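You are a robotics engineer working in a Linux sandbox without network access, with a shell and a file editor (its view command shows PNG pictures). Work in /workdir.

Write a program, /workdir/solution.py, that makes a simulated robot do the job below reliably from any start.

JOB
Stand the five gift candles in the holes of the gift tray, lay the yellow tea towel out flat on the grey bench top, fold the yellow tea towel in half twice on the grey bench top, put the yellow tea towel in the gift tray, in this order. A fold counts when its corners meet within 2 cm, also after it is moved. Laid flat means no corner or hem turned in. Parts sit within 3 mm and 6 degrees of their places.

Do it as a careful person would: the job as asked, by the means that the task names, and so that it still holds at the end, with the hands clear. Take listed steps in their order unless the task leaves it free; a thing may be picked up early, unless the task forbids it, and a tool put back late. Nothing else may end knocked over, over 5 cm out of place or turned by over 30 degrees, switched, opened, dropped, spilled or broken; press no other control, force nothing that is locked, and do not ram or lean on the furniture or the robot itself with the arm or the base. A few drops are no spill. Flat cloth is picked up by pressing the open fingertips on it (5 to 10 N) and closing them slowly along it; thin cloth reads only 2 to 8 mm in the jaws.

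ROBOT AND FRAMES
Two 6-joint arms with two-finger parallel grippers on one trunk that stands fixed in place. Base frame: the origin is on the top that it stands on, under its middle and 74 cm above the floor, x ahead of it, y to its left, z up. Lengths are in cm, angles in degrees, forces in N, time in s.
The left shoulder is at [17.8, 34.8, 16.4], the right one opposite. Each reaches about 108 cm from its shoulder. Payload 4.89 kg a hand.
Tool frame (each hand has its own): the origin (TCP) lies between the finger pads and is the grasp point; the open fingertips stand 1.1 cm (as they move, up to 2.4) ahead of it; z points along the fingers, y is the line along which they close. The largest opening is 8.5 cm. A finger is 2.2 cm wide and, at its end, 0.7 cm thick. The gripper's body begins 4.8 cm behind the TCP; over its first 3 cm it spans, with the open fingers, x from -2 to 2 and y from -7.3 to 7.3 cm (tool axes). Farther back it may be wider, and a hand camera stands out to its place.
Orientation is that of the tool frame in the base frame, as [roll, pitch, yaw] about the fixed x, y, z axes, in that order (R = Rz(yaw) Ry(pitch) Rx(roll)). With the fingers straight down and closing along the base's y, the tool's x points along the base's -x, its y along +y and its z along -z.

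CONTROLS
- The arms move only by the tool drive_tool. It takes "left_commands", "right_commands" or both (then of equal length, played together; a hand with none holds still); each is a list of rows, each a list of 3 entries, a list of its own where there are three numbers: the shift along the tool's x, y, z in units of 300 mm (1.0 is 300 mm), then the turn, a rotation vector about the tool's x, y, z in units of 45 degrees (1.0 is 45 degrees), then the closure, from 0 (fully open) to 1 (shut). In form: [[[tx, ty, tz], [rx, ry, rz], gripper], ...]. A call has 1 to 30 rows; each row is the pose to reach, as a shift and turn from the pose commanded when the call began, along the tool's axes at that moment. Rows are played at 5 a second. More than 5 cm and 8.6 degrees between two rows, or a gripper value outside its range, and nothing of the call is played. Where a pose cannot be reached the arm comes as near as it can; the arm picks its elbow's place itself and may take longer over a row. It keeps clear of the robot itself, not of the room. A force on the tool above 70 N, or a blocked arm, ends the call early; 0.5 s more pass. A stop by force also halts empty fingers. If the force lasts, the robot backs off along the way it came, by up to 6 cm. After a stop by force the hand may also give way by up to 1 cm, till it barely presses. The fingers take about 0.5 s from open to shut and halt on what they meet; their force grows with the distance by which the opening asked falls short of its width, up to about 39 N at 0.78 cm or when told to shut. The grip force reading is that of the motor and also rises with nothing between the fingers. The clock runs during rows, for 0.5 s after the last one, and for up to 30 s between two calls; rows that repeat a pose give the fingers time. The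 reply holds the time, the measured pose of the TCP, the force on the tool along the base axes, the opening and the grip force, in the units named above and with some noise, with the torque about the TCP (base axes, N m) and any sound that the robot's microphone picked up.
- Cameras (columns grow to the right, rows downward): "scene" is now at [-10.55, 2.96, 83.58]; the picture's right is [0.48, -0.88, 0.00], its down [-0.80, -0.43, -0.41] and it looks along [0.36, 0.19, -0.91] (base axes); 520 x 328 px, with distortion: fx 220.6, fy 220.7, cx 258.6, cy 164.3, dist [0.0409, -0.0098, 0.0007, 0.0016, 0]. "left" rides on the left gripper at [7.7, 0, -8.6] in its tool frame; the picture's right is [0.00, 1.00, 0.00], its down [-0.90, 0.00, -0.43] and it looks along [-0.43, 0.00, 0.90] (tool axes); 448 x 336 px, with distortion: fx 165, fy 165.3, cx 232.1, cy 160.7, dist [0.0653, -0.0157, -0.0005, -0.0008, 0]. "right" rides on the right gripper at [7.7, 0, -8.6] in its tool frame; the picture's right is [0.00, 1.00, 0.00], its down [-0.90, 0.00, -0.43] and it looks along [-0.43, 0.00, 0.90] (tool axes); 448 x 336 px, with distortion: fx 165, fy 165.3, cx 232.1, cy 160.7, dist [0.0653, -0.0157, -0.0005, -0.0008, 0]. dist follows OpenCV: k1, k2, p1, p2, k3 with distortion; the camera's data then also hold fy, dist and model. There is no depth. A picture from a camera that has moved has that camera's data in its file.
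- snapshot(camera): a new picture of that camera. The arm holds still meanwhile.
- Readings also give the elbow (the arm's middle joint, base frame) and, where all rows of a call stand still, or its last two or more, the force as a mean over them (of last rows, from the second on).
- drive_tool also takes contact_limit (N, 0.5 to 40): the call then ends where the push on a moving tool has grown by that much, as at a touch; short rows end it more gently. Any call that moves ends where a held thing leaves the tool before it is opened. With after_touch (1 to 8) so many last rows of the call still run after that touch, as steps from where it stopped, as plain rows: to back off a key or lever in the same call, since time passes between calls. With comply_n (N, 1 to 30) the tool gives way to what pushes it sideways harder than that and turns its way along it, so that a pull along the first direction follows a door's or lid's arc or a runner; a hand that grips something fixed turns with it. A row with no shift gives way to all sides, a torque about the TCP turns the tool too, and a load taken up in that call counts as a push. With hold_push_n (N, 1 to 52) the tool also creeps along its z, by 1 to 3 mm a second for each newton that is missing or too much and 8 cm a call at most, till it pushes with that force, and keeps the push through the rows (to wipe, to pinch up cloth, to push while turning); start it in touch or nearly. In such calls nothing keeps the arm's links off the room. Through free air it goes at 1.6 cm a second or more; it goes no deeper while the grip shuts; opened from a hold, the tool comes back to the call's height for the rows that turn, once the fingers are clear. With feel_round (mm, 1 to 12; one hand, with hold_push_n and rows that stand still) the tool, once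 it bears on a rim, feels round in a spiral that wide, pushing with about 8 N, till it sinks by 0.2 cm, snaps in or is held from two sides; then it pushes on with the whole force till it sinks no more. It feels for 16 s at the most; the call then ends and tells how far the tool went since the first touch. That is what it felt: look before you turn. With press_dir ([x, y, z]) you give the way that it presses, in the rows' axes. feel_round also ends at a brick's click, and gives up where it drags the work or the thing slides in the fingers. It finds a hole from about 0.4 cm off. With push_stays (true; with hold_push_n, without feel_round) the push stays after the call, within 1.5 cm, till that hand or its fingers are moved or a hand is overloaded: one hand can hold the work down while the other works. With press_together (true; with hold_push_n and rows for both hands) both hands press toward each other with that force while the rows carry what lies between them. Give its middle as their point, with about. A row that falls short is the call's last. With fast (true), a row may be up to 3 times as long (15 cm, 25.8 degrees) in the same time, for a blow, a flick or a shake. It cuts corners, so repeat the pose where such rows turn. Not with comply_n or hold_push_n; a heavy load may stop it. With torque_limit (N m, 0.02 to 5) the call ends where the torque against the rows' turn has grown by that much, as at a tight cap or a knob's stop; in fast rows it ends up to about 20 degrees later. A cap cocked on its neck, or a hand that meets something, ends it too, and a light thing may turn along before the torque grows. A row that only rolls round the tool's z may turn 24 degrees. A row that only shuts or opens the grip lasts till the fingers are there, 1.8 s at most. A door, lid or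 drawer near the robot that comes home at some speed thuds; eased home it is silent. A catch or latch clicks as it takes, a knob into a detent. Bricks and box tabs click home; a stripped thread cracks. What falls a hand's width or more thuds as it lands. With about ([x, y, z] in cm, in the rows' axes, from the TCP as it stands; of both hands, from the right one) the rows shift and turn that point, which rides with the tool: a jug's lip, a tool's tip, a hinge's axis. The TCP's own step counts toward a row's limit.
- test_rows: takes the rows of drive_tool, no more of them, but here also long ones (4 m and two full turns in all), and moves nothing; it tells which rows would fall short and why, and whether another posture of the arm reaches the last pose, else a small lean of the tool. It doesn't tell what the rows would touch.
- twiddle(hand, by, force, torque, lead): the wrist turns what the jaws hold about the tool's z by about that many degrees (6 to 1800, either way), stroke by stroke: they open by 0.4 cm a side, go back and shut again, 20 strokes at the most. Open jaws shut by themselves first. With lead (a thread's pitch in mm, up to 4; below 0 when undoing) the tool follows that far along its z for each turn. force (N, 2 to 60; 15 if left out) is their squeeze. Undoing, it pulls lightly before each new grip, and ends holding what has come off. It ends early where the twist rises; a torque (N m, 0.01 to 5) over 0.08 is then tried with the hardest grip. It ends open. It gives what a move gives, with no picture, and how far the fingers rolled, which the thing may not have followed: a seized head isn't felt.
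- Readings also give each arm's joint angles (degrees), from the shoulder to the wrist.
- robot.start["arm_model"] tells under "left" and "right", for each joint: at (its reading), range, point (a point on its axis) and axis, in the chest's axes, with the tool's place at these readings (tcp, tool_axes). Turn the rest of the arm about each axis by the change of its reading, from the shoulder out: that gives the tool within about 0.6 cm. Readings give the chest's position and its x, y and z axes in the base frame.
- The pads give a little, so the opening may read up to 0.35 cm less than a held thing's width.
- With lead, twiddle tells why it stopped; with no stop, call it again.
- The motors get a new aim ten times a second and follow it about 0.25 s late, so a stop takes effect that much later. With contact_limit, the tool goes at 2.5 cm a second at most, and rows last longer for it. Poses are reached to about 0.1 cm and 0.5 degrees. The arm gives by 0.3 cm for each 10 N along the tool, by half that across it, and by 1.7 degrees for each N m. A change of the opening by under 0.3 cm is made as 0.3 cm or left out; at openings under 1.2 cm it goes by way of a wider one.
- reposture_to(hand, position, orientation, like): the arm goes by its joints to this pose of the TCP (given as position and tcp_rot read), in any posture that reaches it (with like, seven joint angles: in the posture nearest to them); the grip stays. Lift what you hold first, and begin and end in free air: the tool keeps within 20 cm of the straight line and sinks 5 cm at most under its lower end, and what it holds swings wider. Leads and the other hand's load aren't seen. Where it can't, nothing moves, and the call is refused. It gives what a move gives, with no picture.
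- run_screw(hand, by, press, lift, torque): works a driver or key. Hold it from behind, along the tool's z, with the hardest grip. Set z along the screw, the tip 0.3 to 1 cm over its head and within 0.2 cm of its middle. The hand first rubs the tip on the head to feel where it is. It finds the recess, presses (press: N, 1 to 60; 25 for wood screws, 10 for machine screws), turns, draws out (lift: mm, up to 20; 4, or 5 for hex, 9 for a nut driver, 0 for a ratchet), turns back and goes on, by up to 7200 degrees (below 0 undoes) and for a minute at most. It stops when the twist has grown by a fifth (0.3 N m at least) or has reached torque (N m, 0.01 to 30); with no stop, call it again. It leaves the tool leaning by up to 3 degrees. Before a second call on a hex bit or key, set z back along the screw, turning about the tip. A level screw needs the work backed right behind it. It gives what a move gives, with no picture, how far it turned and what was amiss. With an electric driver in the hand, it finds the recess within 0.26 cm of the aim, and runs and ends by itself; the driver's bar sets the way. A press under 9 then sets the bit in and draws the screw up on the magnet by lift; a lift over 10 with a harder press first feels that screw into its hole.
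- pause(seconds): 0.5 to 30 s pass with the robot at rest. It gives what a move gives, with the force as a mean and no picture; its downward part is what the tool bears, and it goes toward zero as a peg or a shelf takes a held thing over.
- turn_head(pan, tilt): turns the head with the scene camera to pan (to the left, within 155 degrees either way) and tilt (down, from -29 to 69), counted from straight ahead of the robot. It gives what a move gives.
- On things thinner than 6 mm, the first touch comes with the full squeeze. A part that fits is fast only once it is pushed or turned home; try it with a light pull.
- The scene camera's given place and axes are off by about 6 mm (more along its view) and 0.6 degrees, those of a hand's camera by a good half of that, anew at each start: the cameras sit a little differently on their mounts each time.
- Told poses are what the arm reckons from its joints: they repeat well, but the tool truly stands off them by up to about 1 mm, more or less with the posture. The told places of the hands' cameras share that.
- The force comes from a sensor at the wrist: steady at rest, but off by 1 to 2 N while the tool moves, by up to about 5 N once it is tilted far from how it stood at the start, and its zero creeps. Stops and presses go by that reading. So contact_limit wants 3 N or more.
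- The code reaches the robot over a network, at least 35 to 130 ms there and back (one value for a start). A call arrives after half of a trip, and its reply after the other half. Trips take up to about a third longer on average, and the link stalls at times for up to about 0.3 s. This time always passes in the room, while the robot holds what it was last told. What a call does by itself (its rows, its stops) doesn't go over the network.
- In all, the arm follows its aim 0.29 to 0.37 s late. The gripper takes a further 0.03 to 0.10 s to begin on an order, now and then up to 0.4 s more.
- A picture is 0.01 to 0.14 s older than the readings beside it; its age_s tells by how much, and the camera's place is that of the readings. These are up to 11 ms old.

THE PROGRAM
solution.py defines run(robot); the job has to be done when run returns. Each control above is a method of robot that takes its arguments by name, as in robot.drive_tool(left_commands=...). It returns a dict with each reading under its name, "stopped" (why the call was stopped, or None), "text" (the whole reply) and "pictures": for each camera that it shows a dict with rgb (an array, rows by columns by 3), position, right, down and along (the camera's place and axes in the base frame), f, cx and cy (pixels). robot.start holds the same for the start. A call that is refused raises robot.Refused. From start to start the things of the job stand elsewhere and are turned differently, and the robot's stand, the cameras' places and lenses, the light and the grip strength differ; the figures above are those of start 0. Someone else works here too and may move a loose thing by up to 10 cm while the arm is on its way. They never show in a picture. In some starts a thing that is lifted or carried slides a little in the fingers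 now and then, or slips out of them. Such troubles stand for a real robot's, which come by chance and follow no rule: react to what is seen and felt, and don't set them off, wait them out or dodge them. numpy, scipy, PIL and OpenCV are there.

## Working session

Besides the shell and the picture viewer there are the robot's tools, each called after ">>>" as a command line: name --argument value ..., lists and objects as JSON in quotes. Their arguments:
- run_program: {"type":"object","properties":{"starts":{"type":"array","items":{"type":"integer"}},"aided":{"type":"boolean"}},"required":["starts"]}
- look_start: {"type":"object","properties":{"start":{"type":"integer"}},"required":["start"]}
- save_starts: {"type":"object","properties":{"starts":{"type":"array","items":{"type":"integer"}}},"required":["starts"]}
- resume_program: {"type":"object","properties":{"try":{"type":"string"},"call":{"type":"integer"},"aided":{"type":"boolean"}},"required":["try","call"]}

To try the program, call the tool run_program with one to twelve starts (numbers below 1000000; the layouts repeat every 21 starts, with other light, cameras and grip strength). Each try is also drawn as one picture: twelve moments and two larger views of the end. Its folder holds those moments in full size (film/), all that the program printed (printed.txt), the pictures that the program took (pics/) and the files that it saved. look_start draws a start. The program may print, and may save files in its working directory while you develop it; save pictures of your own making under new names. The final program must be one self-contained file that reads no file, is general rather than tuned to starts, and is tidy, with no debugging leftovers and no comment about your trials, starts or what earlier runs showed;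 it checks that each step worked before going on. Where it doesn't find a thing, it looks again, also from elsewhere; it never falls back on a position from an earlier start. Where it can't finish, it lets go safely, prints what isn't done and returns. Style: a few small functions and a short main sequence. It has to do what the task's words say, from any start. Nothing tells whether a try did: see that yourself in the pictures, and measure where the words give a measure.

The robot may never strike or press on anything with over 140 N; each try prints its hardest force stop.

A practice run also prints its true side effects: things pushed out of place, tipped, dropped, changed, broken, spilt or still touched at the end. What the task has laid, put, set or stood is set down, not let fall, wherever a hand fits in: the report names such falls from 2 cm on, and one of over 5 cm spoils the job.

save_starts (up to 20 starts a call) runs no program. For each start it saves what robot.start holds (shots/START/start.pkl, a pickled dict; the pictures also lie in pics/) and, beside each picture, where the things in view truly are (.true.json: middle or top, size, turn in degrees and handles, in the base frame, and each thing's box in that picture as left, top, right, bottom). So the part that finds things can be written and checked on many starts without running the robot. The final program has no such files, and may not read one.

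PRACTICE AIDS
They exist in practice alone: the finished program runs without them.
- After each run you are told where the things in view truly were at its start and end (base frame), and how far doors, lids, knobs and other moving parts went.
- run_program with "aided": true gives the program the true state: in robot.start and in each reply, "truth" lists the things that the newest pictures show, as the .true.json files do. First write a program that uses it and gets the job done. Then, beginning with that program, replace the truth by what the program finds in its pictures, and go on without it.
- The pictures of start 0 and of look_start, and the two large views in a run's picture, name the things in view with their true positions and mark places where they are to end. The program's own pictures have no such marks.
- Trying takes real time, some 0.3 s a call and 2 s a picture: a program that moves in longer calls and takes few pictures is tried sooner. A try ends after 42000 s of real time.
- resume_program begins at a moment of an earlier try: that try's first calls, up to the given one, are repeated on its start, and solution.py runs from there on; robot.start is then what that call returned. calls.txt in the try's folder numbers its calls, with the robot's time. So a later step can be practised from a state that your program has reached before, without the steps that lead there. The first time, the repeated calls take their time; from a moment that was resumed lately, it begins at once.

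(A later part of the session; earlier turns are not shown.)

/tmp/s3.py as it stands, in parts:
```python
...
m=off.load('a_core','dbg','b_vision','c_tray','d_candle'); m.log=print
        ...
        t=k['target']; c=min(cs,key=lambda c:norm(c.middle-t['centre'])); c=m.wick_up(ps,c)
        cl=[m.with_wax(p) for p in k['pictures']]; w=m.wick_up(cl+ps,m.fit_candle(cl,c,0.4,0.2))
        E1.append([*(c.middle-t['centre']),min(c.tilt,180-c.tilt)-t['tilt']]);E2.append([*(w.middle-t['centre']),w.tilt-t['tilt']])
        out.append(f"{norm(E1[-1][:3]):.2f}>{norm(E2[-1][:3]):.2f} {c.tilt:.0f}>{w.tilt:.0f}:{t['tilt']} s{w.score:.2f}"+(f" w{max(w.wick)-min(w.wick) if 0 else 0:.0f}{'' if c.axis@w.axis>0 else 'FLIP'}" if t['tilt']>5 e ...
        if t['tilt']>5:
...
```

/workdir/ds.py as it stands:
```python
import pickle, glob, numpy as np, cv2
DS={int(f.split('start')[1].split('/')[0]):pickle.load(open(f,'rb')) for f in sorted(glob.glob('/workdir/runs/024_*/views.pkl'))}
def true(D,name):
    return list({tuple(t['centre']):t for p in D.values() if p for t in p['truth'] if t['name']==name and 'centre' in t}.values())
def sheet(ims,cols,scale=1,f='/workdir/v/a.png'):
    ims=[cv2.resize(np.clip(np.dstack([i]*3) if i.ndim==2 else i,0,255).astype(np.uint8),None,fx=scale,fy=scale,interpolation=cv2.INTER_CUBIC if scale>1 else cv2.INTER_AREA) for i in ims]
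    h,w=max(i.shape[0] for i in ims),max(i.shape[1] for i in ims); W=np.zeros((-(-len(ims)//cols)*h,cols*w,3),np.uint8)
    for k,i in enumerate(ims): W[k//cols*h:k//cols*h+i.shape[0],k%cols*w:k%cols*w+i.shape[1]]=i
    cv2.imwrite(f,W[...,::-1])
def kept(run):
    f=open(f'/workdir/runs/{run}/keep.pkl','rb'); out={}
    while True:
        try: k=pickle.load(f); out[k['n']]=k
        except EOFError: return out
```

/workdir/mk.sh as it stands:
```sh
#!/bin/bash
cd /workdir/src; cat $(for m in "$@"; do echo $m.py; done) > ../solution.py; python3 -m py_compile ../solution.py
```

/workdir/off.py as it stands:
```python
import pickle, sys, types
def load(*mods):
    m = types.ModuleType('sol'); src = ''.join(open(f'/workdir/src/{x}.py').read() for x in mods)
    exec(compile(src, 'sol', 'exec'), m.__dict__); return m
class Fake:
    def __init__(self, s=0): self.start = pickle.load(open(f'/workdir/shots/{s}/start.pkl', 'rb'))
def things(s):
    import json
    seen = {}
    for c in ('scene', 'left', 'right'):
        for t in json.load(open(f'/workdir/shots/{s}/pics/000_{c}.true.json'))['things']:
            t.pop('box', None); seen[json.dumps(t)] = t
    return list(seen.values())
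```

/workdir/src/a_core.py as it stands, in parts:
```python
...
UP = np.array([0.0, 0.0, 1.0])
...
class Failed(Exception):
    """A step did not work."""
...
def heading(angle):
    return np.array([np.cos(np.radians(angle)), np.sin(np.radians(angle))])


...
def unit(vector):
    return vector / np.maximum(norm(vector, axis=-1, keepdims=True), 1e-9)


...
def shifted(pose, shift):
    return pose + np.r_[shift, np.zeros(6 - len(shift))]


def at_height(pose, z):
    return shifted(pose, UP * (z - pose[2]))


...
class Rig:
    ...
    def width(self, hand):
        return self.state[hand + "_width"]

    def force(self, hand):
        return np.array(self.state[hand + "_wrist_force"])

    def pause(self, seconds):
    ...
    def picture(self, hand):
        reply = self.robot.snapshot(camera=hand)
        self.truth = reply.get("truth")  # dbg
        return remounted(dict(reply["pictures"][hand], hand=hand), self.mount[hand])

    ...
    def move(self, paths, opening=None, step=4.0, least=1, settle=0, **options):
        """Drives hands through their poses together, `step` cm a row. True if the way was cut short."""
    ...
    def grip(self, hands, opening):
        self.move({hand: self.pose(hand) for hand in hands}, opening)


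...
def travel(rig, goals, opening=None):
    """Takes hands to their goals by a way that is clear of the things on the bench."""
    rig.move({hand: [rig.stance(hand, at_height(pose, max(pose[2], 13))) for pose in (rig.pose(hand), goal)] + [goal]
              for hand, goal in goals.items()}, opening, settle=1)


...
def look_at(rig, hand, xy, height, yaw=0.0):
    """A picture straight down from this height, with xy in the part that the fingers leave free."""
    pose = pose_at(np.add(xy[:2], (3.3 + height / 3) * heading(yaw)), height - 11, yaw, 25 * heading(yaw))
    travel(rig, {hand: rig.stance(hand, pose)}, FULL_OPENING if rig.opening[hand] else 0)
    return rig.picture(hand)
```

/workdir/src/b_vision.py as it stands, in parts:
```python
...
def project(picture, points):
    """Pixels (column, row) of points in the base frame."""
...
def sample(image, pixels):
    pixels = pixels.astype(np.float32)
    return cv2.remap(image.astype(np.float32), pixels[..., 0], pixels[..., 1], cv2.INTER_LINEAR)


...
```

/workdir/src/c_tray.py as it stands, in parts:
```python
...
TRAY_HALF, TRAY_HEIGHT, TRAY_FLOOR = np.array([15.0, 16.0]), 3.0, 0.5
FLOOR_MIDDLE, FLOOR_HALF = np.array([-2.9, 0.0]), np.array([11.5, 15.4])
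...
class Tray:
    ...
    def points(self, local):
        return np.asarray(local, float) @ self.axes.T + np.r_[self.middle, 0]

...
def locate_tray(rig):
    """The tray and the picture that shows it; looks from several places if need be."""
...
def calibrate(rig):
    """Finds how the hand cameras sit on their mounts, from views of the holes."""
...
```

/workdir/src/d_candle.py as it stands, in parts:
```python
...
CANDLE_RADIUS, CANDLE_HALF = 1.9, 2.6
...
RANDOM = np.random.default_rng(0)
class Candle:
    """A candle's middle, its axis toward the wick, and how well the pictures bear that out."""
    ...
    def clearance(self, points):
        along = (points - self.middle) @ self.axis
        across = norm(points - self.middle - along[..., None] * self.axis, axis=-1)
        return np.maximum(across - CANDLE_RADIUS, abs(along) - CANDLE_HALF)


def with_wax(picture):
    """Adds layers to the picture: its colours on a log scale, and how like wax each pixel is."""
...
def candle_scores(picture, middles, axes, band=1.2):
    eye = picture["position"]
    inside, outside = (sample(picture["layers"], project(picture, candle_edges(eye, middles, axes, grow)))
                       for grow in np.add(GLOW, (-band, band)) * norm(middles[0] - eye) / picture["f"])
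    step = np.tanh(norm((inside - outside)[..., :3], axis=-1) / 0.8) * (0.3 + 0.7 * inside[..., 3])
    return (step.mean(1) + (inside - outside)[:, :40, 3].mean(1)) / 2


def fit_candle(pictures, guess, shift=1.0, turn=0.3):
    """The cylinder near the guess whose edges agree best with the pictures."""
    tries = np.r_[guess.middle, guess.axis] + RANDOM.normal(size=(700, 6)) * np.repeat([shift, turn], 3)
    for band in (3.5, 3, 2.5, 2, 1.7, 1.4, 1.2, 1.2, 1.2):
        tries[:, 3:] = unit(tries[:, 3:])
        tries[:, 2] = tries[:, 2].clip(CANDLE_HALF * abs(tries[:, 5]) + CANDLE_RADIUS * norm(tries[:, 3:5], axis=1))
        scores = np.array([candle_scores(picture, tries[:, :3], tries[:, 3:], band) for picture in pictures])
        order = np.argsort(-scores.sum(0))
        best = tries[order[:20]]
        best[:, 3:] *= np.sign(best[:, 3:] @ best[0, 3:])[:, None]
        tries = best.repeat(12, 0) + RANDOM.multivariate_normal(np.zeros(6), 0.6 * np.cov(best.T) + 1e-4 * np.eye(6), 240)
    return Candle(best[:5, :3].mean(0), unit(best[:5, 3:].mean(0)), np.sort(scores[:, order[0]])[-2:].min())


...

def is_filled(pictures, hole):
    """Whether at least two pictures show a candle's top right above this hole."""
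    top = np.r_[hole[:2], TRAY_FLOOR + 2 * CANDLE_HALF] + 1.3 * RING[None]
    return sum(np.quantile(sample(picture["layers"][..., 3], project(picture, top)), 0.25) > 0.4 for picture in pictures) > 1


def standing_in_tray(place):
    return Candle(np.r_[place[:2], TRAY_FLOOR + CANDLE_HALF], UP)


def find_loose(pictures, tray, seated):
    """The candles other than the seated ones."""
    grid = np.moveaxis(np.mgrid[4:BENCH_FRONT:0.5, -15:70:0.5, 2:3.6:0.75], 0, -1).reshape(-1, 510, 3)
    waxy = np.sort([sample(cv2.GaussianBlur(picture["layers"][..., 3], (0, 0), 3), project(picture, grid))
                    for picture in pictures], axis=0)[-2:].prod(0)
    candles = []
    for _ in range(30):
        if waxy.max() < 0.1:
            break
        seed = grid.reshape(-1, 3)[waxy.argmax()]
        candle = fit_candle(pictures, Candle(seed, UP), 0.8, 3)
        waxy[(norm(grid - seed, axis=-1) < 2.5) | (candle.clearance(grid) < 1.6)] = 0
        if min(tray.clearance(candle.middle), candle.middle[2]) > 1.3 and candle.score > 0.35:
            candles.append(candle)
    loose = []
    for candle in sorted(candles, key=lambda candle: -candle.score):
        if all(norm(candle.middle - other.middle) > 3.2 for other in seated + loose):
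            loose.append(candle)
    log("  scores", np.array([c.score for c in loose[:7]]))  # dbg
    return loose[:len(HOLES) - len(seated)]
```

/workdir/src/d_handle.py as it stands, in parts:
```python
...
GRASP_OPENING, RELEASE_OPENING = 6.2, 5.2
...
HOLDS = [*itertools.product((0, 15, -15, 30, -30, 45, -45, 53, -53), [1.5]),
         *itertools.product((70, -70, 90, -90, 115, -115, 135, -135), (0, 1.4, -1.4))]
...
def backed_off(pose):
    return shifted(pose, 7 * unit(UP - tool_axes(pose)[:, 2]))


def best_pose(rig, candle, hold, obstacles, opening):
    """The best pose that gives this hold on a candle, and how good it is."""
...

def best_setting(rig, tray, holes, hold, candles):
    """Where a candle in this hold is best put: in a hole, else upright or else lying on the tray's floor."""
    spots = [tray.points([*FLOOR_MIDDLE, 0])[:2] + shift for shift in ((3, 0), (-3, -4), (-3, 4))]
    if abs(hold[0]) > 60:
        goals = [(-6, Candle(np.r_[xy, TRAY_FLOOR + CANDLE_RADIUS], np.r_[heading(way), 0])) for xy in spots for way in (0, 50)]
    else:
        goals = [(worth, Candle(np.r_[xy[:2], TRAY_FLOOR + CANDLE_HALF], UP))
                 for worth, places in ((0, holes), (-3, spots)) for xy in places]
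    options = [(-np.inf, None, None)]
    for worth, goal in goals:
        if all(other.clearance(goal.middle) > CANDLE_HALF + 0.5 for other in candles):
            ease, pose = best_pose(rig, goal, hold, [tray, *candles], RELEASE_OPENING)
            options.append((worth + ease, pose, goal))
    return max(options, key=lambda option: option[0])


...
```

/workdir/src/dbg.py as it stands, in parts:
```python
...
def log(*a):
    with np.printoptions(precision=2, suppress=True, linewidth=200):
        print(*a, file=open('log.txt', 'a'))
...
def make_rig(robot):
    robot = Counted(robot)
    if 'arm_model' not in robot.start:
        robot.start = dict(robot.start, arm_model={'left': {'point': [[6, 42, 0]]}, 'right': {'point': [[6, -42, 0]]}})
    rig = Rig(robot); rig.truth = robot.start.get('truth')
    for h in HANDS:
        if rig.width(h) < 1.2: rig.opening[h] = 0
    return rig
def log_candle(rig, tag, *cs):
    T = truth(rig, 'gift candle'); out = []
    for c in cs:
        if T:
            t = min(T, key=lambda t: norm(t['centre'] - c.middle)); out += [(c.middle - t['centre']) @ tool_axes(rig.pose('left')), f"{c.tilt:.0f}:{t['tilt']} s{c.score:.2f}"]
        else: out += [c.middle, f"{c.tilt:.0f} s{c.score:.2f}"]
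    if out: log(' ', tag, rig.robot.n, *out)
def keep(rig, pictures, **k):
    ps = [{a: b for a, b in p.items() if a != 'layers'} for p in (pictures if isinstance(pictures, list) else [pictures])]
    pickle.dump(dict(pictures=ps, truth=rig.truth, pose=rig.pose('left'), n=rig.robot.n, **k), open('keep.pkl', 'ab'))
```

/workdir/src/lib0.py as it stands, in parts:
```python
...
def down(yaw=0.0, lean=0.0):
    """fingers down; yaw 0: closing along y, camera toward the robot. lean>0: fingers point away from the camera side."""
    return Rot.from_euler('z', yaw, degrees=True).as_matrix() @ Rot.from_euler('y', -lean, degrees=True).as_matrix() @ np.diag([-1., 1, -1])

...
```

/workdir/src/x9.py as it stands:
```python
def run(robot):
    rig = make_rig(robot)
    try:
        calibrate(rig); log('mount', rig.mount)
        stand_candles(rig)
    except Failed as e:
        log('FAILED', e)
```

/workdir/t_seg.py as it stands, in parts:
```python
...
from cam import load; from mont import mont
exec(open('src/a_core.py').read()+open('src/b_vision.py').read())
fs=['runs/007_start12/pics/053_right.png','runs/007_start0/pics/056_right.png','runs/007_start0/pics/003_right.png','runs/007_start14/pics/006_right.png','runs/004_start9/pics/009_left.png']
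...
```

>>> run_program --starts '[24,27,29,30,31]' --aided true

```text
start 24: the program ran to its end; ended at 84 s after 53 calls; force stops 0; side effects: none; picture: runs/027_start24/film.png
truly, at the start (base frame, cm): gift tray middle [29.6, 10.3, 1.5], turned 60.0 degrees; gift candle middle [50.9, 46.9, 3.5], turned 97.0 degrees; gift candle middle [44.4, 37.1, 1.9], turned 2.0 degrees; gift candle middle [37.7, 53.0, 1.9], turned 4.0 degrees; gift candle middle [32.2, 36.6, 1.9], turned -173.0 degrees; gift candle middle [17.4, 30.1, 1.9], turned 87.0 degrees; yellow tea towel middle [35.6, -19.3, 2.1], its own corners [[24.1, -24.8, 0.1], [31.1, -18.0, 0.1], [35.5, -11.6, 4.8], [52.5, -25.8, 0.2]], 24% lying open; grey bench top top [15.7, -10.4, 0.0], turned -90.0 degrees; gift tray top [28.2, 7.7, 0.5], turned 60.0 degrees; tealight pack middle [49.2, -46.8, 1.0], turned 93.0 degrees; birthday candle pack middle [41.4, -46.8, 0.9], turned 93.0 degrees; matchbox middle [33.8, -46.8, 0.8], turned 93.0 degrees; green mailer right inner wall middle [39.5, -58.6, 0.2], turned to 0.0 degrees (shut 90.0, open 0.0); green mailer right front ear middle [48.6, -66.7, 0.2], turned to -0.0 degrees (shut 90.0, open 0.0); green mailer right wall top middle [39.5, -62.1, 0.2], turned to 0.0 degrees (shut 90.0, open 0.0)
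truly, at the end (base frame, cm): gift tray middle [29.6, 10.3, 1.5], turned 60.0 degrees; gift candle middle [50.9, 46.9, 3.5], turned 97.0 degrees; gift candle middle [44.4, 37.1, 1.9], turned 2.0 degrees; gift candle middle [37.7, 53.0, 1.9], turned 4.0 degrees; gift candle middle [32.2, 36.6, 1.9], turned -173.0 degrees; gift candle middle [17.4, 30.1, 1.9], turned 87.0 degrees; yellow tea towel middle [35.6, -19.3, 2.1], its own corners [[24.1, -24.8, 0.1], [31.1, -18.0, 0.1], [35.5, -11.6, 4.8], [52.5, -25.8, 0.2]], 24% lying open; grey bench top top [15.7, -10.4, 0.0], turned -90.0 degrees; gift tray top [28.2, 7.7, 0.5], turned 60.0 degrees; candle board middle [37.4, 45.3, 0.5], turned 97.0 degrees; tealight pack middle [49.2, -46.8, 1.0], turned 93.0 degrees; birthday candle pack middle [41.4, -46.8, 0.9], turned 93.0 degrees; green mailer right inner wall middle [39.5, -58.6, 0.2], turned to 0.0 degrees (shut 90.0, open 0.0); green mailer right wall top middle [39.5, -62.1, 0.2], turned to 0.0 degrees (shut 90.0, open 0.0); matchbox middle [33.8, -46.8, 0.8], turned 93.0 degrees; green mailer right front ear middle [48.6, -66.7, 0.2], turned to -0.0 degrees (shut 90.0, open 0.0)
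truly, parts that move: green mailer right inner wall turns from 90 (shut) to 0 (open) degrees: 0 at the start, 0 to 0 on the way, 0 at the end; green mailer right front ear turns from 90 (shut) to 0 (open) degrees: -0 at the start, -0 to -0 on the way, -0 at the end; green mailer right wall top turns from 90 (shut) to 0 (open) degrees: 0 at the start, 0 to 0 on the way, 0 at the end; green mailer right outer wall turns from 90 (shut) to 0 (open) degrees: -0 at the start, -0 to -0 on the way, -0 at the end; green mailer front wall turns from 90 (shut) to 0 (open) degrees: 0 at the start, 0 to 0 on the way, 0 at the end

start 27: the program ran to its end; ended at 89 s after 53 calls; force stops 0; side effects: none; picture: runs/027_start27/film.png
truly, at the start (base frame, cm): gift tray middle [37.3, 15.5, 1.5], turned 95.0 degrees; gift candle middle [42.9, 35.3, 1.9], turned 177.0 degrees; gift candle middle [42.4, 51.8, 1.9], turned -179.0 degrees; gift candle middle [51.2, 36.0, 1.9], turned 3.0 degrees; gift candle middle [30.2, 35.4, 1.9], turned -180.0 degrees; gift candle middle [23.5, 50.9, 1.9], turned -178.0 degrees; yellow tea towel middle [29.6, -11.5, 2.3], its own corners [[20.3, -20.0, 0.1], [23.5, -11.5, 0.1], [22.3, -5.9, 0.1], [47.2, -12.1, 0.1]], 23% lying open; grey bench top top [15.7, -10.4, 0.0], turned -90.0 degrees; gift tray top [37.6, 12.6, 0.5], turned 95.0 degrees; tealight pack middle [49.2, -46.8, 1.0], turned 93.0 degrees; birthday candle pack middle [41.4, -46.8, 0.9], turned 93.0 degrees; green t-shirt middle [15.7, 69.3, 3.6], its own corners (two of the hem, then the upper outer ends) [[23.6, 69.0, 0.3], [16.1, 67.1, 0.2], [13.8, 79.3, 0.1], [21.6, 62.2, 0.3]], the middle of its top edge [6.3, 74.6, 0.2], 18% lying open
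truly, at the end (base frame, cm): gift tray middle [37.3, 15.5, 1.5], turned 95.0 degrees; gift candle middle [42.9, 35.3, 1.9], turned 177.0 degrees; gift candle middle [42.4, 51.8, 1.9], turned -179.0 degrees; gift candle middle [51.2, 36.0, 1.9], turned 3.0 degrees; gift candle middle [30.2, 35.4, 1.9], turned -180.0 degrees; gift candle middle [23.5, 50.9, 1.9], turned -178.0 degrees; yellow tea towel middle [29.6, -11.5, 2.3], its own corners [[20.3, -20.0, 0.1], [23.5, -11.5, 0.1], [22.3, -5.9, 0.1], [47.2, -12.1, 0.1]], 23% lying open; grey bench top top [15.7, -10.4, 0.0], turned -90.0 degrees; gift tray top [37.6, 12.6, 0.5], turned 95.0 degrees; candle board middle [36.1, 43.8, 0.5], turned 91.0 degrees; tealight pack middle [49.2, -46.8, 1.0], turned 93.0 degrees; birthday candle pack middle [41.4, -46.8, 0.9], turned 93.0 degrees; green mailer right inner wall middle [39.5, -58.6, 0.2], turned to 0.0 degrees (shut 90.0, open 0.0); green mailer right wall top middle [39.5, -62.1, 0.2], turned to 0.0 degrees (shut 90.0, open 0.0); matchbox middle [33.8, -46.8, 0.8], turned 93.0 degrees; green mailer right front ear middle [48.6, -66.7, 0.2], turned to -0.0 degrees (shut 90.0, open 0.0)
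truly, parts that move: green mailer right inner wall turns from 90 (shut) to 0 (open) degrees: 0 at the start, 0 to 0 on the way, 0 at the end; green mailer right wall top turns from 90 (shut) to 0 (open) degrees: 0 at the start, 0 to 0 on the way, 0 at the end; green mailer right front ear turns from 90 (shut) to 0 (open) degrees: -0 at the start, -0 to -0 on the way, -0 at the end; green mailer right outer wall turns from 90 (shut) to 0 (open) degrees: -0 at the start, -0 to -0 on the way, -0 at the end; green mailer right lid wing turns from 90 (shut) to 0 (open) degrees: 0 at the start, 0 to 0 on the way, 0 at the end; green mailer back wall turns from 90 (shut) to 0 (open) degrees: -0 at the start, -0 to -0 on the way, -0 at the end

start 29: the program ran to its end; ended at 84 s after 53 calls; force stops 0; side effects: none; picture: runs/027_start29/film.png
truly, at the start (base frame, cm): gift tray middle [32.8, 16.5, 1.5], turned 13.0 degrees; gift candle middle [50.1, 51.8, 1.9], turned -178.0 degrees; gift candle middle [43.3, 44.2, 3.5], turned 92.0 degrees; gift candle middle [32.6, 36.3, 1.9], turned -172.0 degrees; gift candle middle [33.3, 46.9, 3.5], turned 30.0 degrees; gift candle middle [18.8, 44.8, 3.0], turned 76.0 degrees; yellow tea towel middle [39.0, -12.2, 1.9], its own corners [[27.7, -14.7, 0.1], [35.7, -9.7, 0.1], [36.9, -3.5, 0.1], [51.8, -25.4, 0.1]], 25% lying open; grey bench top top [15.7, -10.3, 0.0], turned -90.0 degrees; gift tray top [29.9, 15.8, 0.5], turned 13.0 degrees; green t-shirt middle [15.6, 69.3, 3.6], its own corners (two of the hem, then the upper outer ends) [[23.6, 69.0, 0.3], [16.1, 67.1, 0.2], [13.8, 79.3, 0.1], [21.6, 62.2, 0.3]], the middle of its top edge [6.3, 74.7, 0.2], 18% lying open; tealight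 pack middle [49.2, -46.8, 1.0], turned 93.0 degrees; candle board middle [36.5, 44.0, 0.5], turned 92.0 degrees; birthday candle pack middle [41.4, -46.8, 0.9], turned 93.0 degrees
truly, at the end (base frame, cm): gift tray middle [32.8, 16.5, 1.5], turned 13.0 degrees; gift candle middle [50.1, 51.8, 1.9], turned -178.0 degrees; gift candle middle [43.3, 44.2, 3.5], turned 92.0 degrees; gift candle middle [32.6, 36.3, 1.9], turned -172.0 degrees; gift candle middle [33.3, 46.9, 3.5], turned 30.0 degrees; gift candle middle [18.8, 44.8, 3.0], turned 76.0 degrees; yellow tea towel middle [39.0, -12.2, 1.9], its own corners [[27.7, -14.7, 0.1], [35.7, -9.7, 0.1], [36.9, -3.5, 0.1], [51.8, -25.4, 0.1]], 25% lying open; grey bench top top [15.7, -10.3, 0.0], turned -90.0 degrees; gift tray top [29.9, 15.8, 0.5], turned 13.0 degrees; candle board middle [36.5, 44.0, 0.5], turned 92.0 degrees; tealight pack middle [49.2, -46.8, 1.0], turned 93.0 degrees; birthday candle pack middle [41.4, -46.8, 0.9], turned 93.0 degrees; green mailer right inner wall middle [39.5, -58.6, 0.2], turned to 0.0 degrees (shut 90.0, open 0.0); green mailer right wall top middle [39.5, -62.1, 0.2], turned to 0.0 degrees (shut 90.0, open 0.0); matchbox middle [33.8, -46.8, 0.8], turned 93.0 degrees; green mailer right front ear middle [48.6, -66.7, 0.2], turned to -0.0 degrees (shut 90.0, open 0.0)
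truly, parts that move: green mailer right inner wall turns from 90 (shut) to 0 (open) degrees: 0 at the start, 0 to 0 on the way, 0 at the end; green mailer right wall top turns from 90 (shut) to 0 (open) degrees: 0 at the start, 0 to 0 on the way, 0 at the end; green mailer right front ear turns from 90 (shut) to 0 (open) degrees: -0 at the start, -0 to -0 on the way, -0 at the end; green mailer right outer wall turns from 90 (shut) to 0 (open) degrees: -0 at the start, -0 to -0 on the way, -0 at the end; green mailer right back ear turns from 90 (shut) to 0 (open) degrees: 0 at the start, 0 to 0 on the way, 0 at the end; green mailer right lid wing turns from 90 (shut) to 0 (open) degrees: 0 at the start, 0 to 0 on the way, 0 at the end; green mailer back wall turns from 90 (shut) to 0 (open) degrees: -0 at the start, -0 to -0 on the way, -0 at the end

start 30: the program ran to its end; ended at 85 s after 53 calls; force stops 0; side effects: none; picture: runs/027_start30/film.png
truly, at the start (base frame, cm): gift tray middle [33.4, 17.9, 1.5], turned 13.0 degrees; gift candle middle [38.5, 52.5, 1.9], turned 4.0 degrees; gift candle middle [41.4, 38.8, 3.1], turned 169.0 degrees; gift candle middle [28.2, 37.3, 1.9], turned -177.0 degrees; gift candle middle [30.1, 46.8, 3.5], turned 93.0 degrees; yellow tea towel middle [33.7, -16.8, 2.0], its own corners [[23.5, -23.9, 0.1], [28.8, -15.7, 0.1], [29.3, -8.9, 0.8], [51.0, -20.7, 0.1]], 23% lying open; grey bench top top [15.7, -10.4, 0.0], turned -90.0 degrees; gift tray top [30.6, 17.2, 0.5], turned 13.0 degrees; candle board middle [35.5, 44.2, 0.5], turned 90.0 degrees; tealight pack middle [49.2, -46.8, 1.0], turned 93.0 degrees; birthday candle pack middle [41.4, -46.8, 0.9], turned 93.0 degrees
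truly, at the end (base frame, cm): gift tray middle [33.4, 17.9, 1.5], turned 13.0 degrees; gift candle middle [38.5, 52.5, 1.9], turned 4.0 degrees; gift candle middle [41.4, 38.8, 3.1], turned 169.0 degrees; gift candle middle [28.2, 37.3, 1.9], turned -177.0 degrees; gift candle middle [30.1, 46.8, 3.5], turned 93.0 degrees; gift candle middle [22.8, 53.2, 1.9], turned -8.0 degrees; yellow tea towel middle [33.7, -16.8, 2.0], its own corners [[23.5, -23.9, 0.1], [28.8, -15.7, 0.1], [29.3, -8.9, 0.8], [51.0, -20.7, 0.1]], 23% lying open; grey bench top top [15.7, -10.4, 0.0], turned -90.0 degrees; gift tray top [30.6, 17.2, 0.5], turned 13.0 degrees; candle board middle [35.5, 44.2, 0.5], turned 90.0 degrees; tealight pack middle [49.2, -46.8, 1.0], turned 93.0 degrees; birthday candle pack middle [41.4, -46.8, 0.9], turned 93.0 degrees; green mailer right inner wall middle [39.5, -58.6, 0.2], turned to 0.0 degrees (shut 90.0, open 0.0); green mailer right wall top middle [39.5, -62.1, 0.2], turned to 0.0 degrees (shut 90.0, open 0.0); matchbox middle [33.8, -46.8, 0.8], turned 93.0 degrees; green mailer right front ear middle [48.6, -66.7, 0.2], turned to -0.0 degrees (shut 90.0, open 0.0)
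truly, parts that move: green mailer right inner wall turns from 90 (shut) to 0 (open) degrees: 0 at the start, 0 to 0 on the way, 0 at the end; green mailer right wall top turns from 90 (shut) to 0 (open) degrees: 0 at the start, 0 to 0 on the way, 0 at the end; green mailer right front ear turns from 90 (shut) to 0 (open) degrees: -0 at the start, -0 to -0 on the way, -0 at the end; green mailer right outer wall turns from 90 (shut) to 0 (open) degrees: -0 at the start, -0 to -0 on the way, -0 at the end; green mailer right back ear turns from 90 (shut) to 0 (open) degrees: 0 at the start, 0 to 0 on the way, 0 at the end

start 31: the program ran to its end; ended at 82 s after 53 calls; force stops 0; side effects: none; picture: runs/027_start31/film.png
truly, at the start (base frame, cm): gift tray middle [26.8, 16.3, 1.5], turned 12.0 degrees; gift candle middle [48.6, 44.0, 3.5], turned 86.0 degrees; gift candle middle [41.8, 52.4, 1.9], turned -7.0 degrees; gift candle middle [37.2, 38.1, 3.0], turned -165.0 degrees; gift candle middle [17.5, 56.4, 1.9], turned -115.0 degrees; yellow tea towel middle [40.4, -10.0, 2.1], its own corners [[28.6, -13.4, 0.1], [36.1, -7.0, 0.1], [37.3, -2.3, 0.1], [55.2, -20.2, 0.1]], 25% lying open; grey bench top top [15.7, -10.4, 0.0], turned -90.0 degrees; gift tray top [23.9, 15.7, 0.5], turned 12.0 degrees; candle board middle [35.0, 44.9, 0.5], turned 86.0 degrees
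truly, at the end (base frame, cm): gift tray middle [26.8, 16.3, 1.5], turned 12.0 degrees; gift candle middle [48.6, 44.0, 3.5], turned 86.0 degrees; gift candle middle [41.8, 52.4, 1.9], turned -7.0 degrees; gift candle middle [37.2, 38.1, 3.0], turned -165.0 degrees; gift candle middle [30.1, 42.2, 3.5], turned -142.0 degrees; gift candle middle [17.5, 56.4, 1.9], turned -115.0 degrees; yellow tea towel middle [40.4, -10.0, 2.1], its own corners [[28.6, -13.4, 0.1], [36.1, -7.0, 0.1], [37.3, -2.3, 0.1], [55.2, -20.2, 0.1]], 25% lying open; grey bench top top [15.7, -10.4, 0.0], turned -90.0 degrees; gift tray top [23.9, 15.7, 0.5], turned 12.0 degrees; candle board middle [35.0, 44.9, 0.5], turned 86.0 degrees; tealight pack middle [49.2, -46.8, 1.0], turned 93.0 degrees; birthday candle pack middle [41.4, -46.8, 0.9], turned 93.0 degrees; green mailer right inner wall middle [39.5, -58.6, 0.2], turned to 0.0 degrees (shut 90.0, open 0.0); green mailer right wall top middle [39.5, -62.1, 0.2], turned to 0.0 degrees (shut 90.0, open 0.0); matchbox middle [33.8, -46.8, 0.8], turned 93.0 degrees; green mailer right front ear middle [48.6, -66.7, 0.2], turned to -0.0 degrees (shut 90.0, open 0.0)
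truly, parts that move: green mailer right inner wall turns from 90 (shut) to 0 (open) degrees: 0 at the start, 0 to 0 on the way, 0 at the end; green mailer right wall top turns from 90 (shut) to 0 (open) degrees: 0 at the start, 0 to 0 on the way, 0 at the end; green mailer right front ear turns from 90 (shut) to 0 (open) degrees: -0 at the start, -0 to -0 on the way, -0 at the end
```

```bash
cd /workdir && python3 - <<'E'
p='src/d_candle.py'; s=open(p).read()
a=s.index('def fit_candle'); b=s.index('def is_filled')
s=s[:a]+'''def refine(pictures, place, axis, turn):
    """The cylinder near the place whose edges agree best with the pictures; its axis is varied by `turn`."""
    tries = np.r_[place, axis] + RANDOM.normal(size=(400, 6)) * np.r_[0.7, 0.7, 0.7, turn]
    for band in (3.5, 3, 2.5, 2, 1.7, 1.4, 1.4, 1.4):
        tries[:, 3:] = unit(tries[:, 3:])
        tries[:, 2] = tries[:, 2].clip(CANDLE_HALF * abs(tries[:, 5]) + CANDLE_RADIUS * norm(tries[:, 3:5], axis=1) - 0.1)
        scores = np.array([candle_scores(picture, tries[:, :3], tries[:, 3:], band) for picture in pictures])
        order = np.argsort(-scores.sum(0))
        best = tries[order[:16]]
        best[:, 3:] *= np.sign(best[:, 3:] @ best[0, 3:])[:, None]
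        tries = best.repeat(9, 0) + RANDOM.multivariate_normal(np.zeros(6), 0.7 * np.cov(best.T), 144)
    return Candle(best[:5, :3].mean(0), unit(best[:5, 3:].mean(0)), scores[:, order[0]].mean())


def fit_candle(pictures, place):
    """The candle near the place: upright, lying or, if that fits clearly better, leaning."""
    resting = [refine(pictures, place, UP, (0, 0, 0)), refine(pictures, place, 0 * UP, (1, 1, 0))]
    leaning = refine(pictures, place, UP, (0.8, 0.8, 0))
    fits = resting + [leaning]; FITS[:] = fits  # dbg
    return max(*resting, leaning, key=lambda candle: candle.score - (candle is leaning) * (0.02 + (abs(candle.tilt - 42) > 35)))


def wick_evidence(picture, middle, axis):
    """How plainly a short thin line stands out from this end of the candle."""
    sight = unit(picture["position"] - middle - CANDLE_HALF * axis)
    lines = middle + (CANDLE_HALF + np.linspace(0.3, 1.9, 17))[:, None, None] * axis
    shade = sample(picture["layers"][..., 1], project(picture, lines + np.outer(np.linspace(-0.5, 0.5, 11), unit(np.cross(sight, axis)))))
    wick, beyond = (np.sqrt(np.max(np.median(part[:, 3:-3] - part[:, :-6], 0) * np.median(part[:, 3:-3] - part[:, 6:], 0)).clip(0))
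                    for part in (shade[:6], shade[-6:]))
    return max(wick - beyond, 0) * (-0.3 < sight @ axis < 0.87)


def wick_up(pictures, candle):
    """The candle with its axis toward the wick."""
    ends = [sum(wick_evidence(picture, candle.middle, axis) for picture in pictures) + 0.1 * axis[2]
            for axis in (candle.axis, -candle.axis)]
    WICK[:] = sorted(ends)  # dbg
    return Candle(candle.middle, candle.axis * (1 if ends[0] > ends[1] else -1), candle.score)


'''+s[b:]
s=s.replace("fit_candle(pictures, Candle(seed, UP), 0.8, 3)","fit_candle(pictures, seed)")
open(p,'w').write(s)
open('src/dbg.py','a').write('FITS, WICK = [], []\n')
s=open('/tmp/s3.py').read().replace('026*','027*').replace("m.fit_candle(cl,c,0.4,0.2)","m.fit_candle(cl,c.middle)").replace('''w{max(w.wick)-min(w.wick) if 0 else 0:.0f}''','''w{np.array(m.WICK)}''').replace("s{w.score:.2f}","{np.array([f.score for f in m.FITS])}").replace("*out)","*out,sep='\\n  ')")
open('/tmp/s3.py','w').write(s)
E
python3 /tmp/s3.py
```

```text
  scores [0.87 0.85 0.83 0.82 0.79 0.52]
24
  5.8s
  0.42>0.17 0>0:0 [0.77 0.34 0.78] |
  0.33>0.15 90>90:90 [0.38 0.77 0.76] w[0.   0.54] |
  0.42>0.10 90>90:90 [0.4  0.82 0.71] w[0.03 0.83]FLIP |
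  0.21>0.06 90>90:90 [0.36 0.79 0.73] w[0.   0.61] |
  1.00>0.08 61>90:90 [0.51 0.81 0.65] w[0.03 0.34]FLIP |
  scores [0.89 0.89 0.88 0.85 0.83 0.38 0.36]
27
  6.1s
  0.20>0.16 90>90:90 [0.36 0.81 0.76] w[0.01 1.33] |
  0.13>0.11 90>90:90 [0.37 0.83 0.76] w[0.02 0.67]FLIP |
  0.17>0.12 90>90:90 [0.37 0.83 0.65] w[0.02 1.3 ] |
  0.18>0.15 90>90:90 [0.38 0.82 0.68] w[0.02 0.94] |
  0.22>0.10 90>90:90 [0.38 0.83 0.82] w[0.01 0.66]FLIP |
  scores [0.92 0.91 0.9  0.87 0.84 0.38]
29
  6.1s
  0.34>0.14 90>90:90 [0.4  0.78 0.67] w[0.   1.57] |
  0.50>0.32 0>0:0 [0.69 0.33 0.74] |
  0.13>0.10 90>90:90 [0.35 0.7  0.6 ] w[0.02 0.72] |
  0.44>0.23 0>0:0 [0.71 0.34 0.75] |
  0.40>0.10 17>18:20 [0.45 0.43 0.76] w[-0.1   0.95] |
  scores [0.89 0.89 0.87 0.82 0.76 0.39]
30
  6.0s
  0.13>0.19 90>90:90 [0.4  0.81 0.78] w[0.05 0.61]FLIP |
  0.17>0.06 46>45:46 [0.44 0.58 0.83] w[-0.07  0.26] |
  0.10>0.19 90>90:90 [0.4  0.83 0.74] w[0.04 1.52] |
  0.72>0.18 0>0:0 [0.82 0.37 0.83] |
  0.52>0.15 90>90:90 [0.33 0.8  0.68] w[0.03 0.41] |
  scores [0.88 0.87 0.86 0.84 0.77 0.42 0.35]
31
  6.1s
  0.64>0.14 0>0:0 [0.73 0.33 0.75] |
  0.28>0.12 90>90:90 [0.36 0.83 0.64] w[0.03 1.45]FLIP |
  0.15>0.04 53>52:54 [0.41 0.61 0.84] w[-0.06  0.32] |
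  0.73>0.27 0>0:0 [0.68 0.31 0.72] |
  0.50>0.17 90>90:90 [0.38 0.84 0.71] w[0.02 0.47]FLIP |
[-0.09  0.    0.22 -1.33] [0.08 0.18 0.3  5.7 ]
[-0.   -0.1   0.01 -0.21] [0.06 0.06 0.08 0.59]
```

View /workdir/v/a.png

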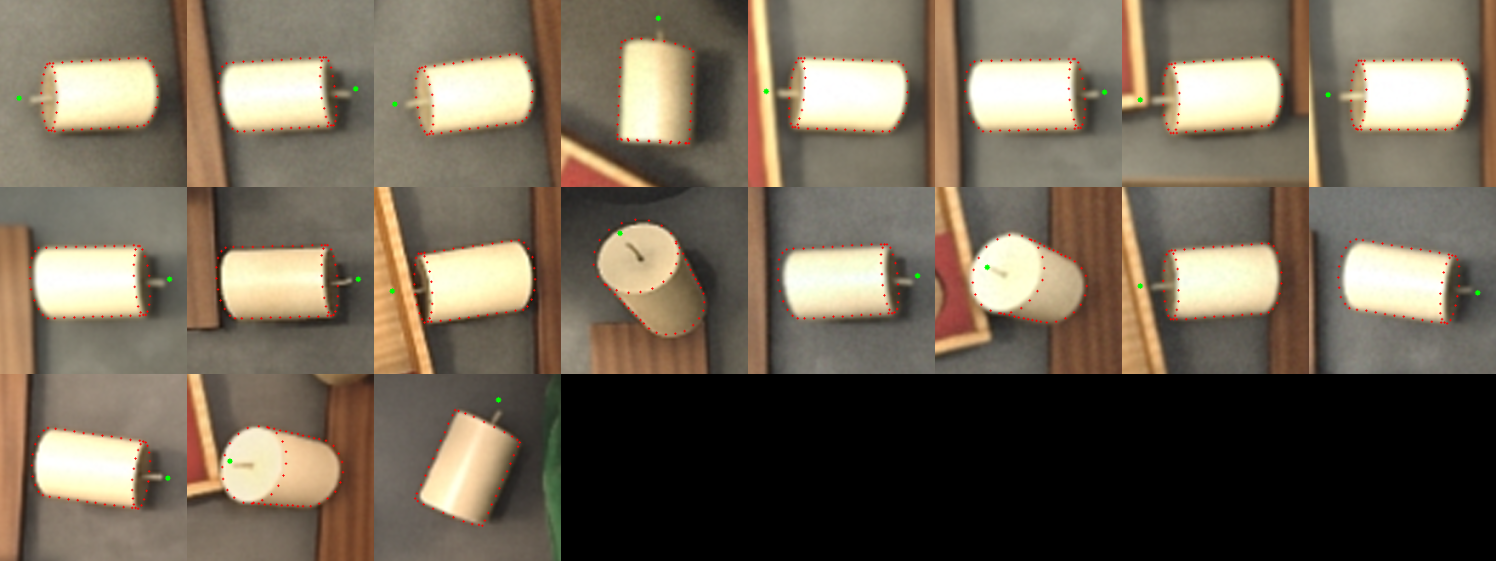

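```bash
cd /workdir && python3 - <<'E'
p='src/d_handle.py'; s=open(p).read()
s=s[:s.index('def best_setting')]+'''def best_setting(rig, tray, filled, hold, others, into_hole=True):
    """Where a candle in this hold is best put: in a hole, else upright or else lying on the tray's floor."""
    spots = [tray.points([*FLOOR_MIDDLE, 0])[:2] + shift for shift in ((3, 0), (-3, -4), (-3, 4))]
    candles = others + [standing_in_tray(hole) for hole in tray.holes[filled]]
    if abs(hold[0]) > 60:
        goals = [(-6, Candle(np.r_[xy, TRAY_FLOOR + CANDLE_RADIUS], np.r_[heading(way), 0])) for xy in spots for way in (0, 50)]
    else:
        goals = [(-3, standing_in_tray(xy)) for xy in spots] + [(0, standing_in_tray(xy)) for xy in tray.holes if into_hole]
    options = [(-np.inf, None, None)]
    for worth, goal in goals:
        if all(other.clearance(goal.middle) > CANDLE_HALF + 0.5 for other in candles):
            ease, pose = best_pose(rig, goal, hold, [tray, *candles], RELEASE_OPENING)
            options.append((worth + ease, pose, goal))
    return max(options, key=lambda option: option[0])


def plan_grasp(rig, tray, filled, loose, choice, tried):
    """The candle of the choice to move next, its hold and the pose for it; earlier tries count against them."""
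    settings = {hold: best_setting(rig, tray, filled, hold, [c for c in loose if c not in choice])[0] for hold in HOLDS}
    obstacles = [tray, *loose, *map(standing_in_tray, tray.holes[filled])]
    options = [(-np.inf, choice[len(tried) % len(choice)], None, None)]
    for candle, hold in itertools.product(choice, HOLDS):
        ease, pose = best_pose(rig, candle, hold, [thing for thing in obstacles if thing is not candle], GRASP_OPENING)
        doubt = sum(1 + (hold == earlier) for place, earlier in tried if norm(place - candle.middle) < 2)
        options.append((ease + settings[hold] - doubt + 20 * min(candle.score, 0.65), candle, hold, pose))
    return max(options, key=lambda option: option[0])[1:]


def survey_candles(rig):
    """The tray, which of its holes are filled, and the other candles."""
    tray, overview = locate_tray(rig)
    pictures = [overview, look_at(rig, "left", (24, 46), 44, -80), look_at(rig, "left", (34, 44), 47)]
    pictures = [with_wax(picture) for picture in pictures]
    filled = np.array([is_filled(pictures, hole) for hole in tray.holes])
    log("# survey", rig.robot.n, rig.state["time"], tray.middle, round(tray.yaw, 1), filled * 1); keep(rig, pictures)  # dbg
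    return tray, filled, find_loose(pictures, tray, [standing_in_tray(hole) for hole in tray.holes[filled]])


def inspect(rig, candle):
    """The candle as seen from close by."""
    pictures = [with_wax(look_at(rig, "left", np.clip(candle.middle[:2], (17, -5), 56) + shift, 26))
                for shift in ((-5, -8), (-5, 8), (6, 0))]
    seen = wick_up(pictures, fit_candle(pictures, candle.middle))
    log_candle(rig, "inspect", candle, seen); keep(rig, pictures)  # dbg
    if seen.score < 0.42:
        raise Failed("the candle is not where it seemed to be")
    return seen


def check_held(rig):
    if abs(rig.width("left") - 2 * CANDLE_RADIUS) > 0.6:
        raise Failed("the candle is not in the fingers")


def pick_candle(rig, candle, pose):
    travel(rig, {"left": backed_off(pose)}, GRASP_OPENING)
    score = candle_scores(with_wax(rig.picture("left")), candle.middle[None], candle.axis[None], 4)[0]
    log("  still there", round(score, 2))  # dbg
    if score < 0.35:
        raise Failed("the candle has been moved")
    if rig.move({"left": pose}, step=0.5, contact_limit=8):
        raise Failed("the way to the candle is blocked")
    rig.move({"left": pose}, 0, least=4, settle=1)
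    check_held(rig)
    rig.move({"left": backed_off(pose)}, step=1.5)
    check_held(rig)


def lower_candle(rig, pose, goal):
    """Lowers the candle till it bears; on a hole's rim it steps away from the side that bears. True if it got down."""
    foot = goal.middle - CANDLE_HALF * UP - pose[:3]
    travel(rig, {"left": shifted(pose, 6.5 * UP)})
    check_held(rig)
    rig.picture("left"); log_candle(rig, "held", Candle(goal.middle + (rig.pose("left") - pose)[:3], goal.axis)); pose = shifted(pose, test_offset())  # dbg
    for nudge in (0.2, 0.2, 0.2, 0.15, 0.15, 0):
        free = rig.wrench("left")
        rig.move({"left": shifted(pose, -1.5 * UP)}, step=0.3, contact_limit=4)
        above = rig.pose("left")[2] - pose[2]
        force, torque = rig.wrench("left") - free
        bearing_side = np.cross(UP, torque - np.cross(foot, force))
        log("  above", round(above, 2), force, torque, bearing_side / force[2])  # dbg
        if not (0.8 < above < 2.2 and nudge):
            return above <= 0.8
        pose = shifted(pose, -nudge * unit(bearing_side))
        rig.move({"left": [shifted(rig.pose("left"), 0.6 * UP), shifted(pose, (above + 0.6) * UP)]}, settle=1)


def set_candle(rig, tray, filled, hold, others):
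    """Puts the candle in a hole; if it won't go in, also after a new look at the tray, on the tray's floor."""
    for attempt in range(4):
        if attempt:
            tray = locate_tray(rig)[0]
        _, pose, goal = best_setting(rig, tray, filled, hold, others, attempt < 2)
        if pose is None:
            raise Failed("there is no room to set the candle down")
        log("  goal", goal.middle, pose[3:])  # dbg
        if lower_candle(rig, pose, goal):
            break
    rig.move({"left": rig.pose("left")}, RELEASE_OPENING, settle=1)
    rig.move({"left": backed_off(rig.pose("left"))}, step=1.5)


def stand_candles(rig):
    tried = []
    for _ in range(18):
        tray, filled, loose = survey_candles(rig)
        if filled.all():
            return tray
        try:
            if not loose:
                continue
            candle = plan_grasp(rig, tray, filled, loose, loose, tried)[0]
            tried.append((candle.middle, None))
            loose.remove(candle)
            candle = inspect(rig, candle)
            _, hold, pose = plan_grasp(rig, tray, filled, loose, [candle], tried)
            log("  hold", hold, candle.middle, pose)  # dbg
            if hold:
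                tried[-1] = candle.middle, hold
                pick_candle(rig, candle, pose)
                set_candle(rig, tray, filled, hold, loose)
        except Failed as trouble:
            log("TROUBLE", trouble)  # dbg
            if rig.opening["left"] == 0 and rig.width("left") > 1:
                rig.move({"left": at_height(rig.pose("left"), 2)}, step=0.5, contact_limit=5)
            rig.grip(["left"], GRASP_OPENING)
            rig.move({"left": backed_off(rig.pose("left"))}, step=1.5)
    raise Failed("not all candles stand in their holes")
'''
open(p,'w').write(s)
p='src/a_core.py'; s=open(p).read()
s=s.replace('''    def force(self, hand):
        return np.array(self.state[hand + "_wrist_force"])
''','''    def wrench(self, hand):
        """The force on the tool in N and the torque about its TCP in N cm."""
        return np.array([self.state[hand + "_wrist_force"], self.state[hand + "_torque"]]) * [[1], [100]]
''')
open(p,'w').write(s)
open('src/dbg.py','a').write('''OFFSETS = []
def test_offset():
    o = OFFSETS.pop(0) if OFFSETS else (0, 0)
    if any(o): log('  OFFSET', o)
    return o
''')
open('src/x9.py','w').write('''def run(robot):
    rig = make_rig(robot); OFFSETS[:] = [(0, 0), (0.4, 0), (0, 0), (0, -0.35), (-0.2, 0.2)]
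    try:
        calibrate(rig)
        stand_candles(rig)
    except Failed as e:
        log('FAILED', e)
''')
E
grep -n "rig.force\|\.force(" src/[a-e]_*.py; ./mk.sh a_core dbg b_vision c_tray d_candle d_handle x9
```

```text
(no output)
```

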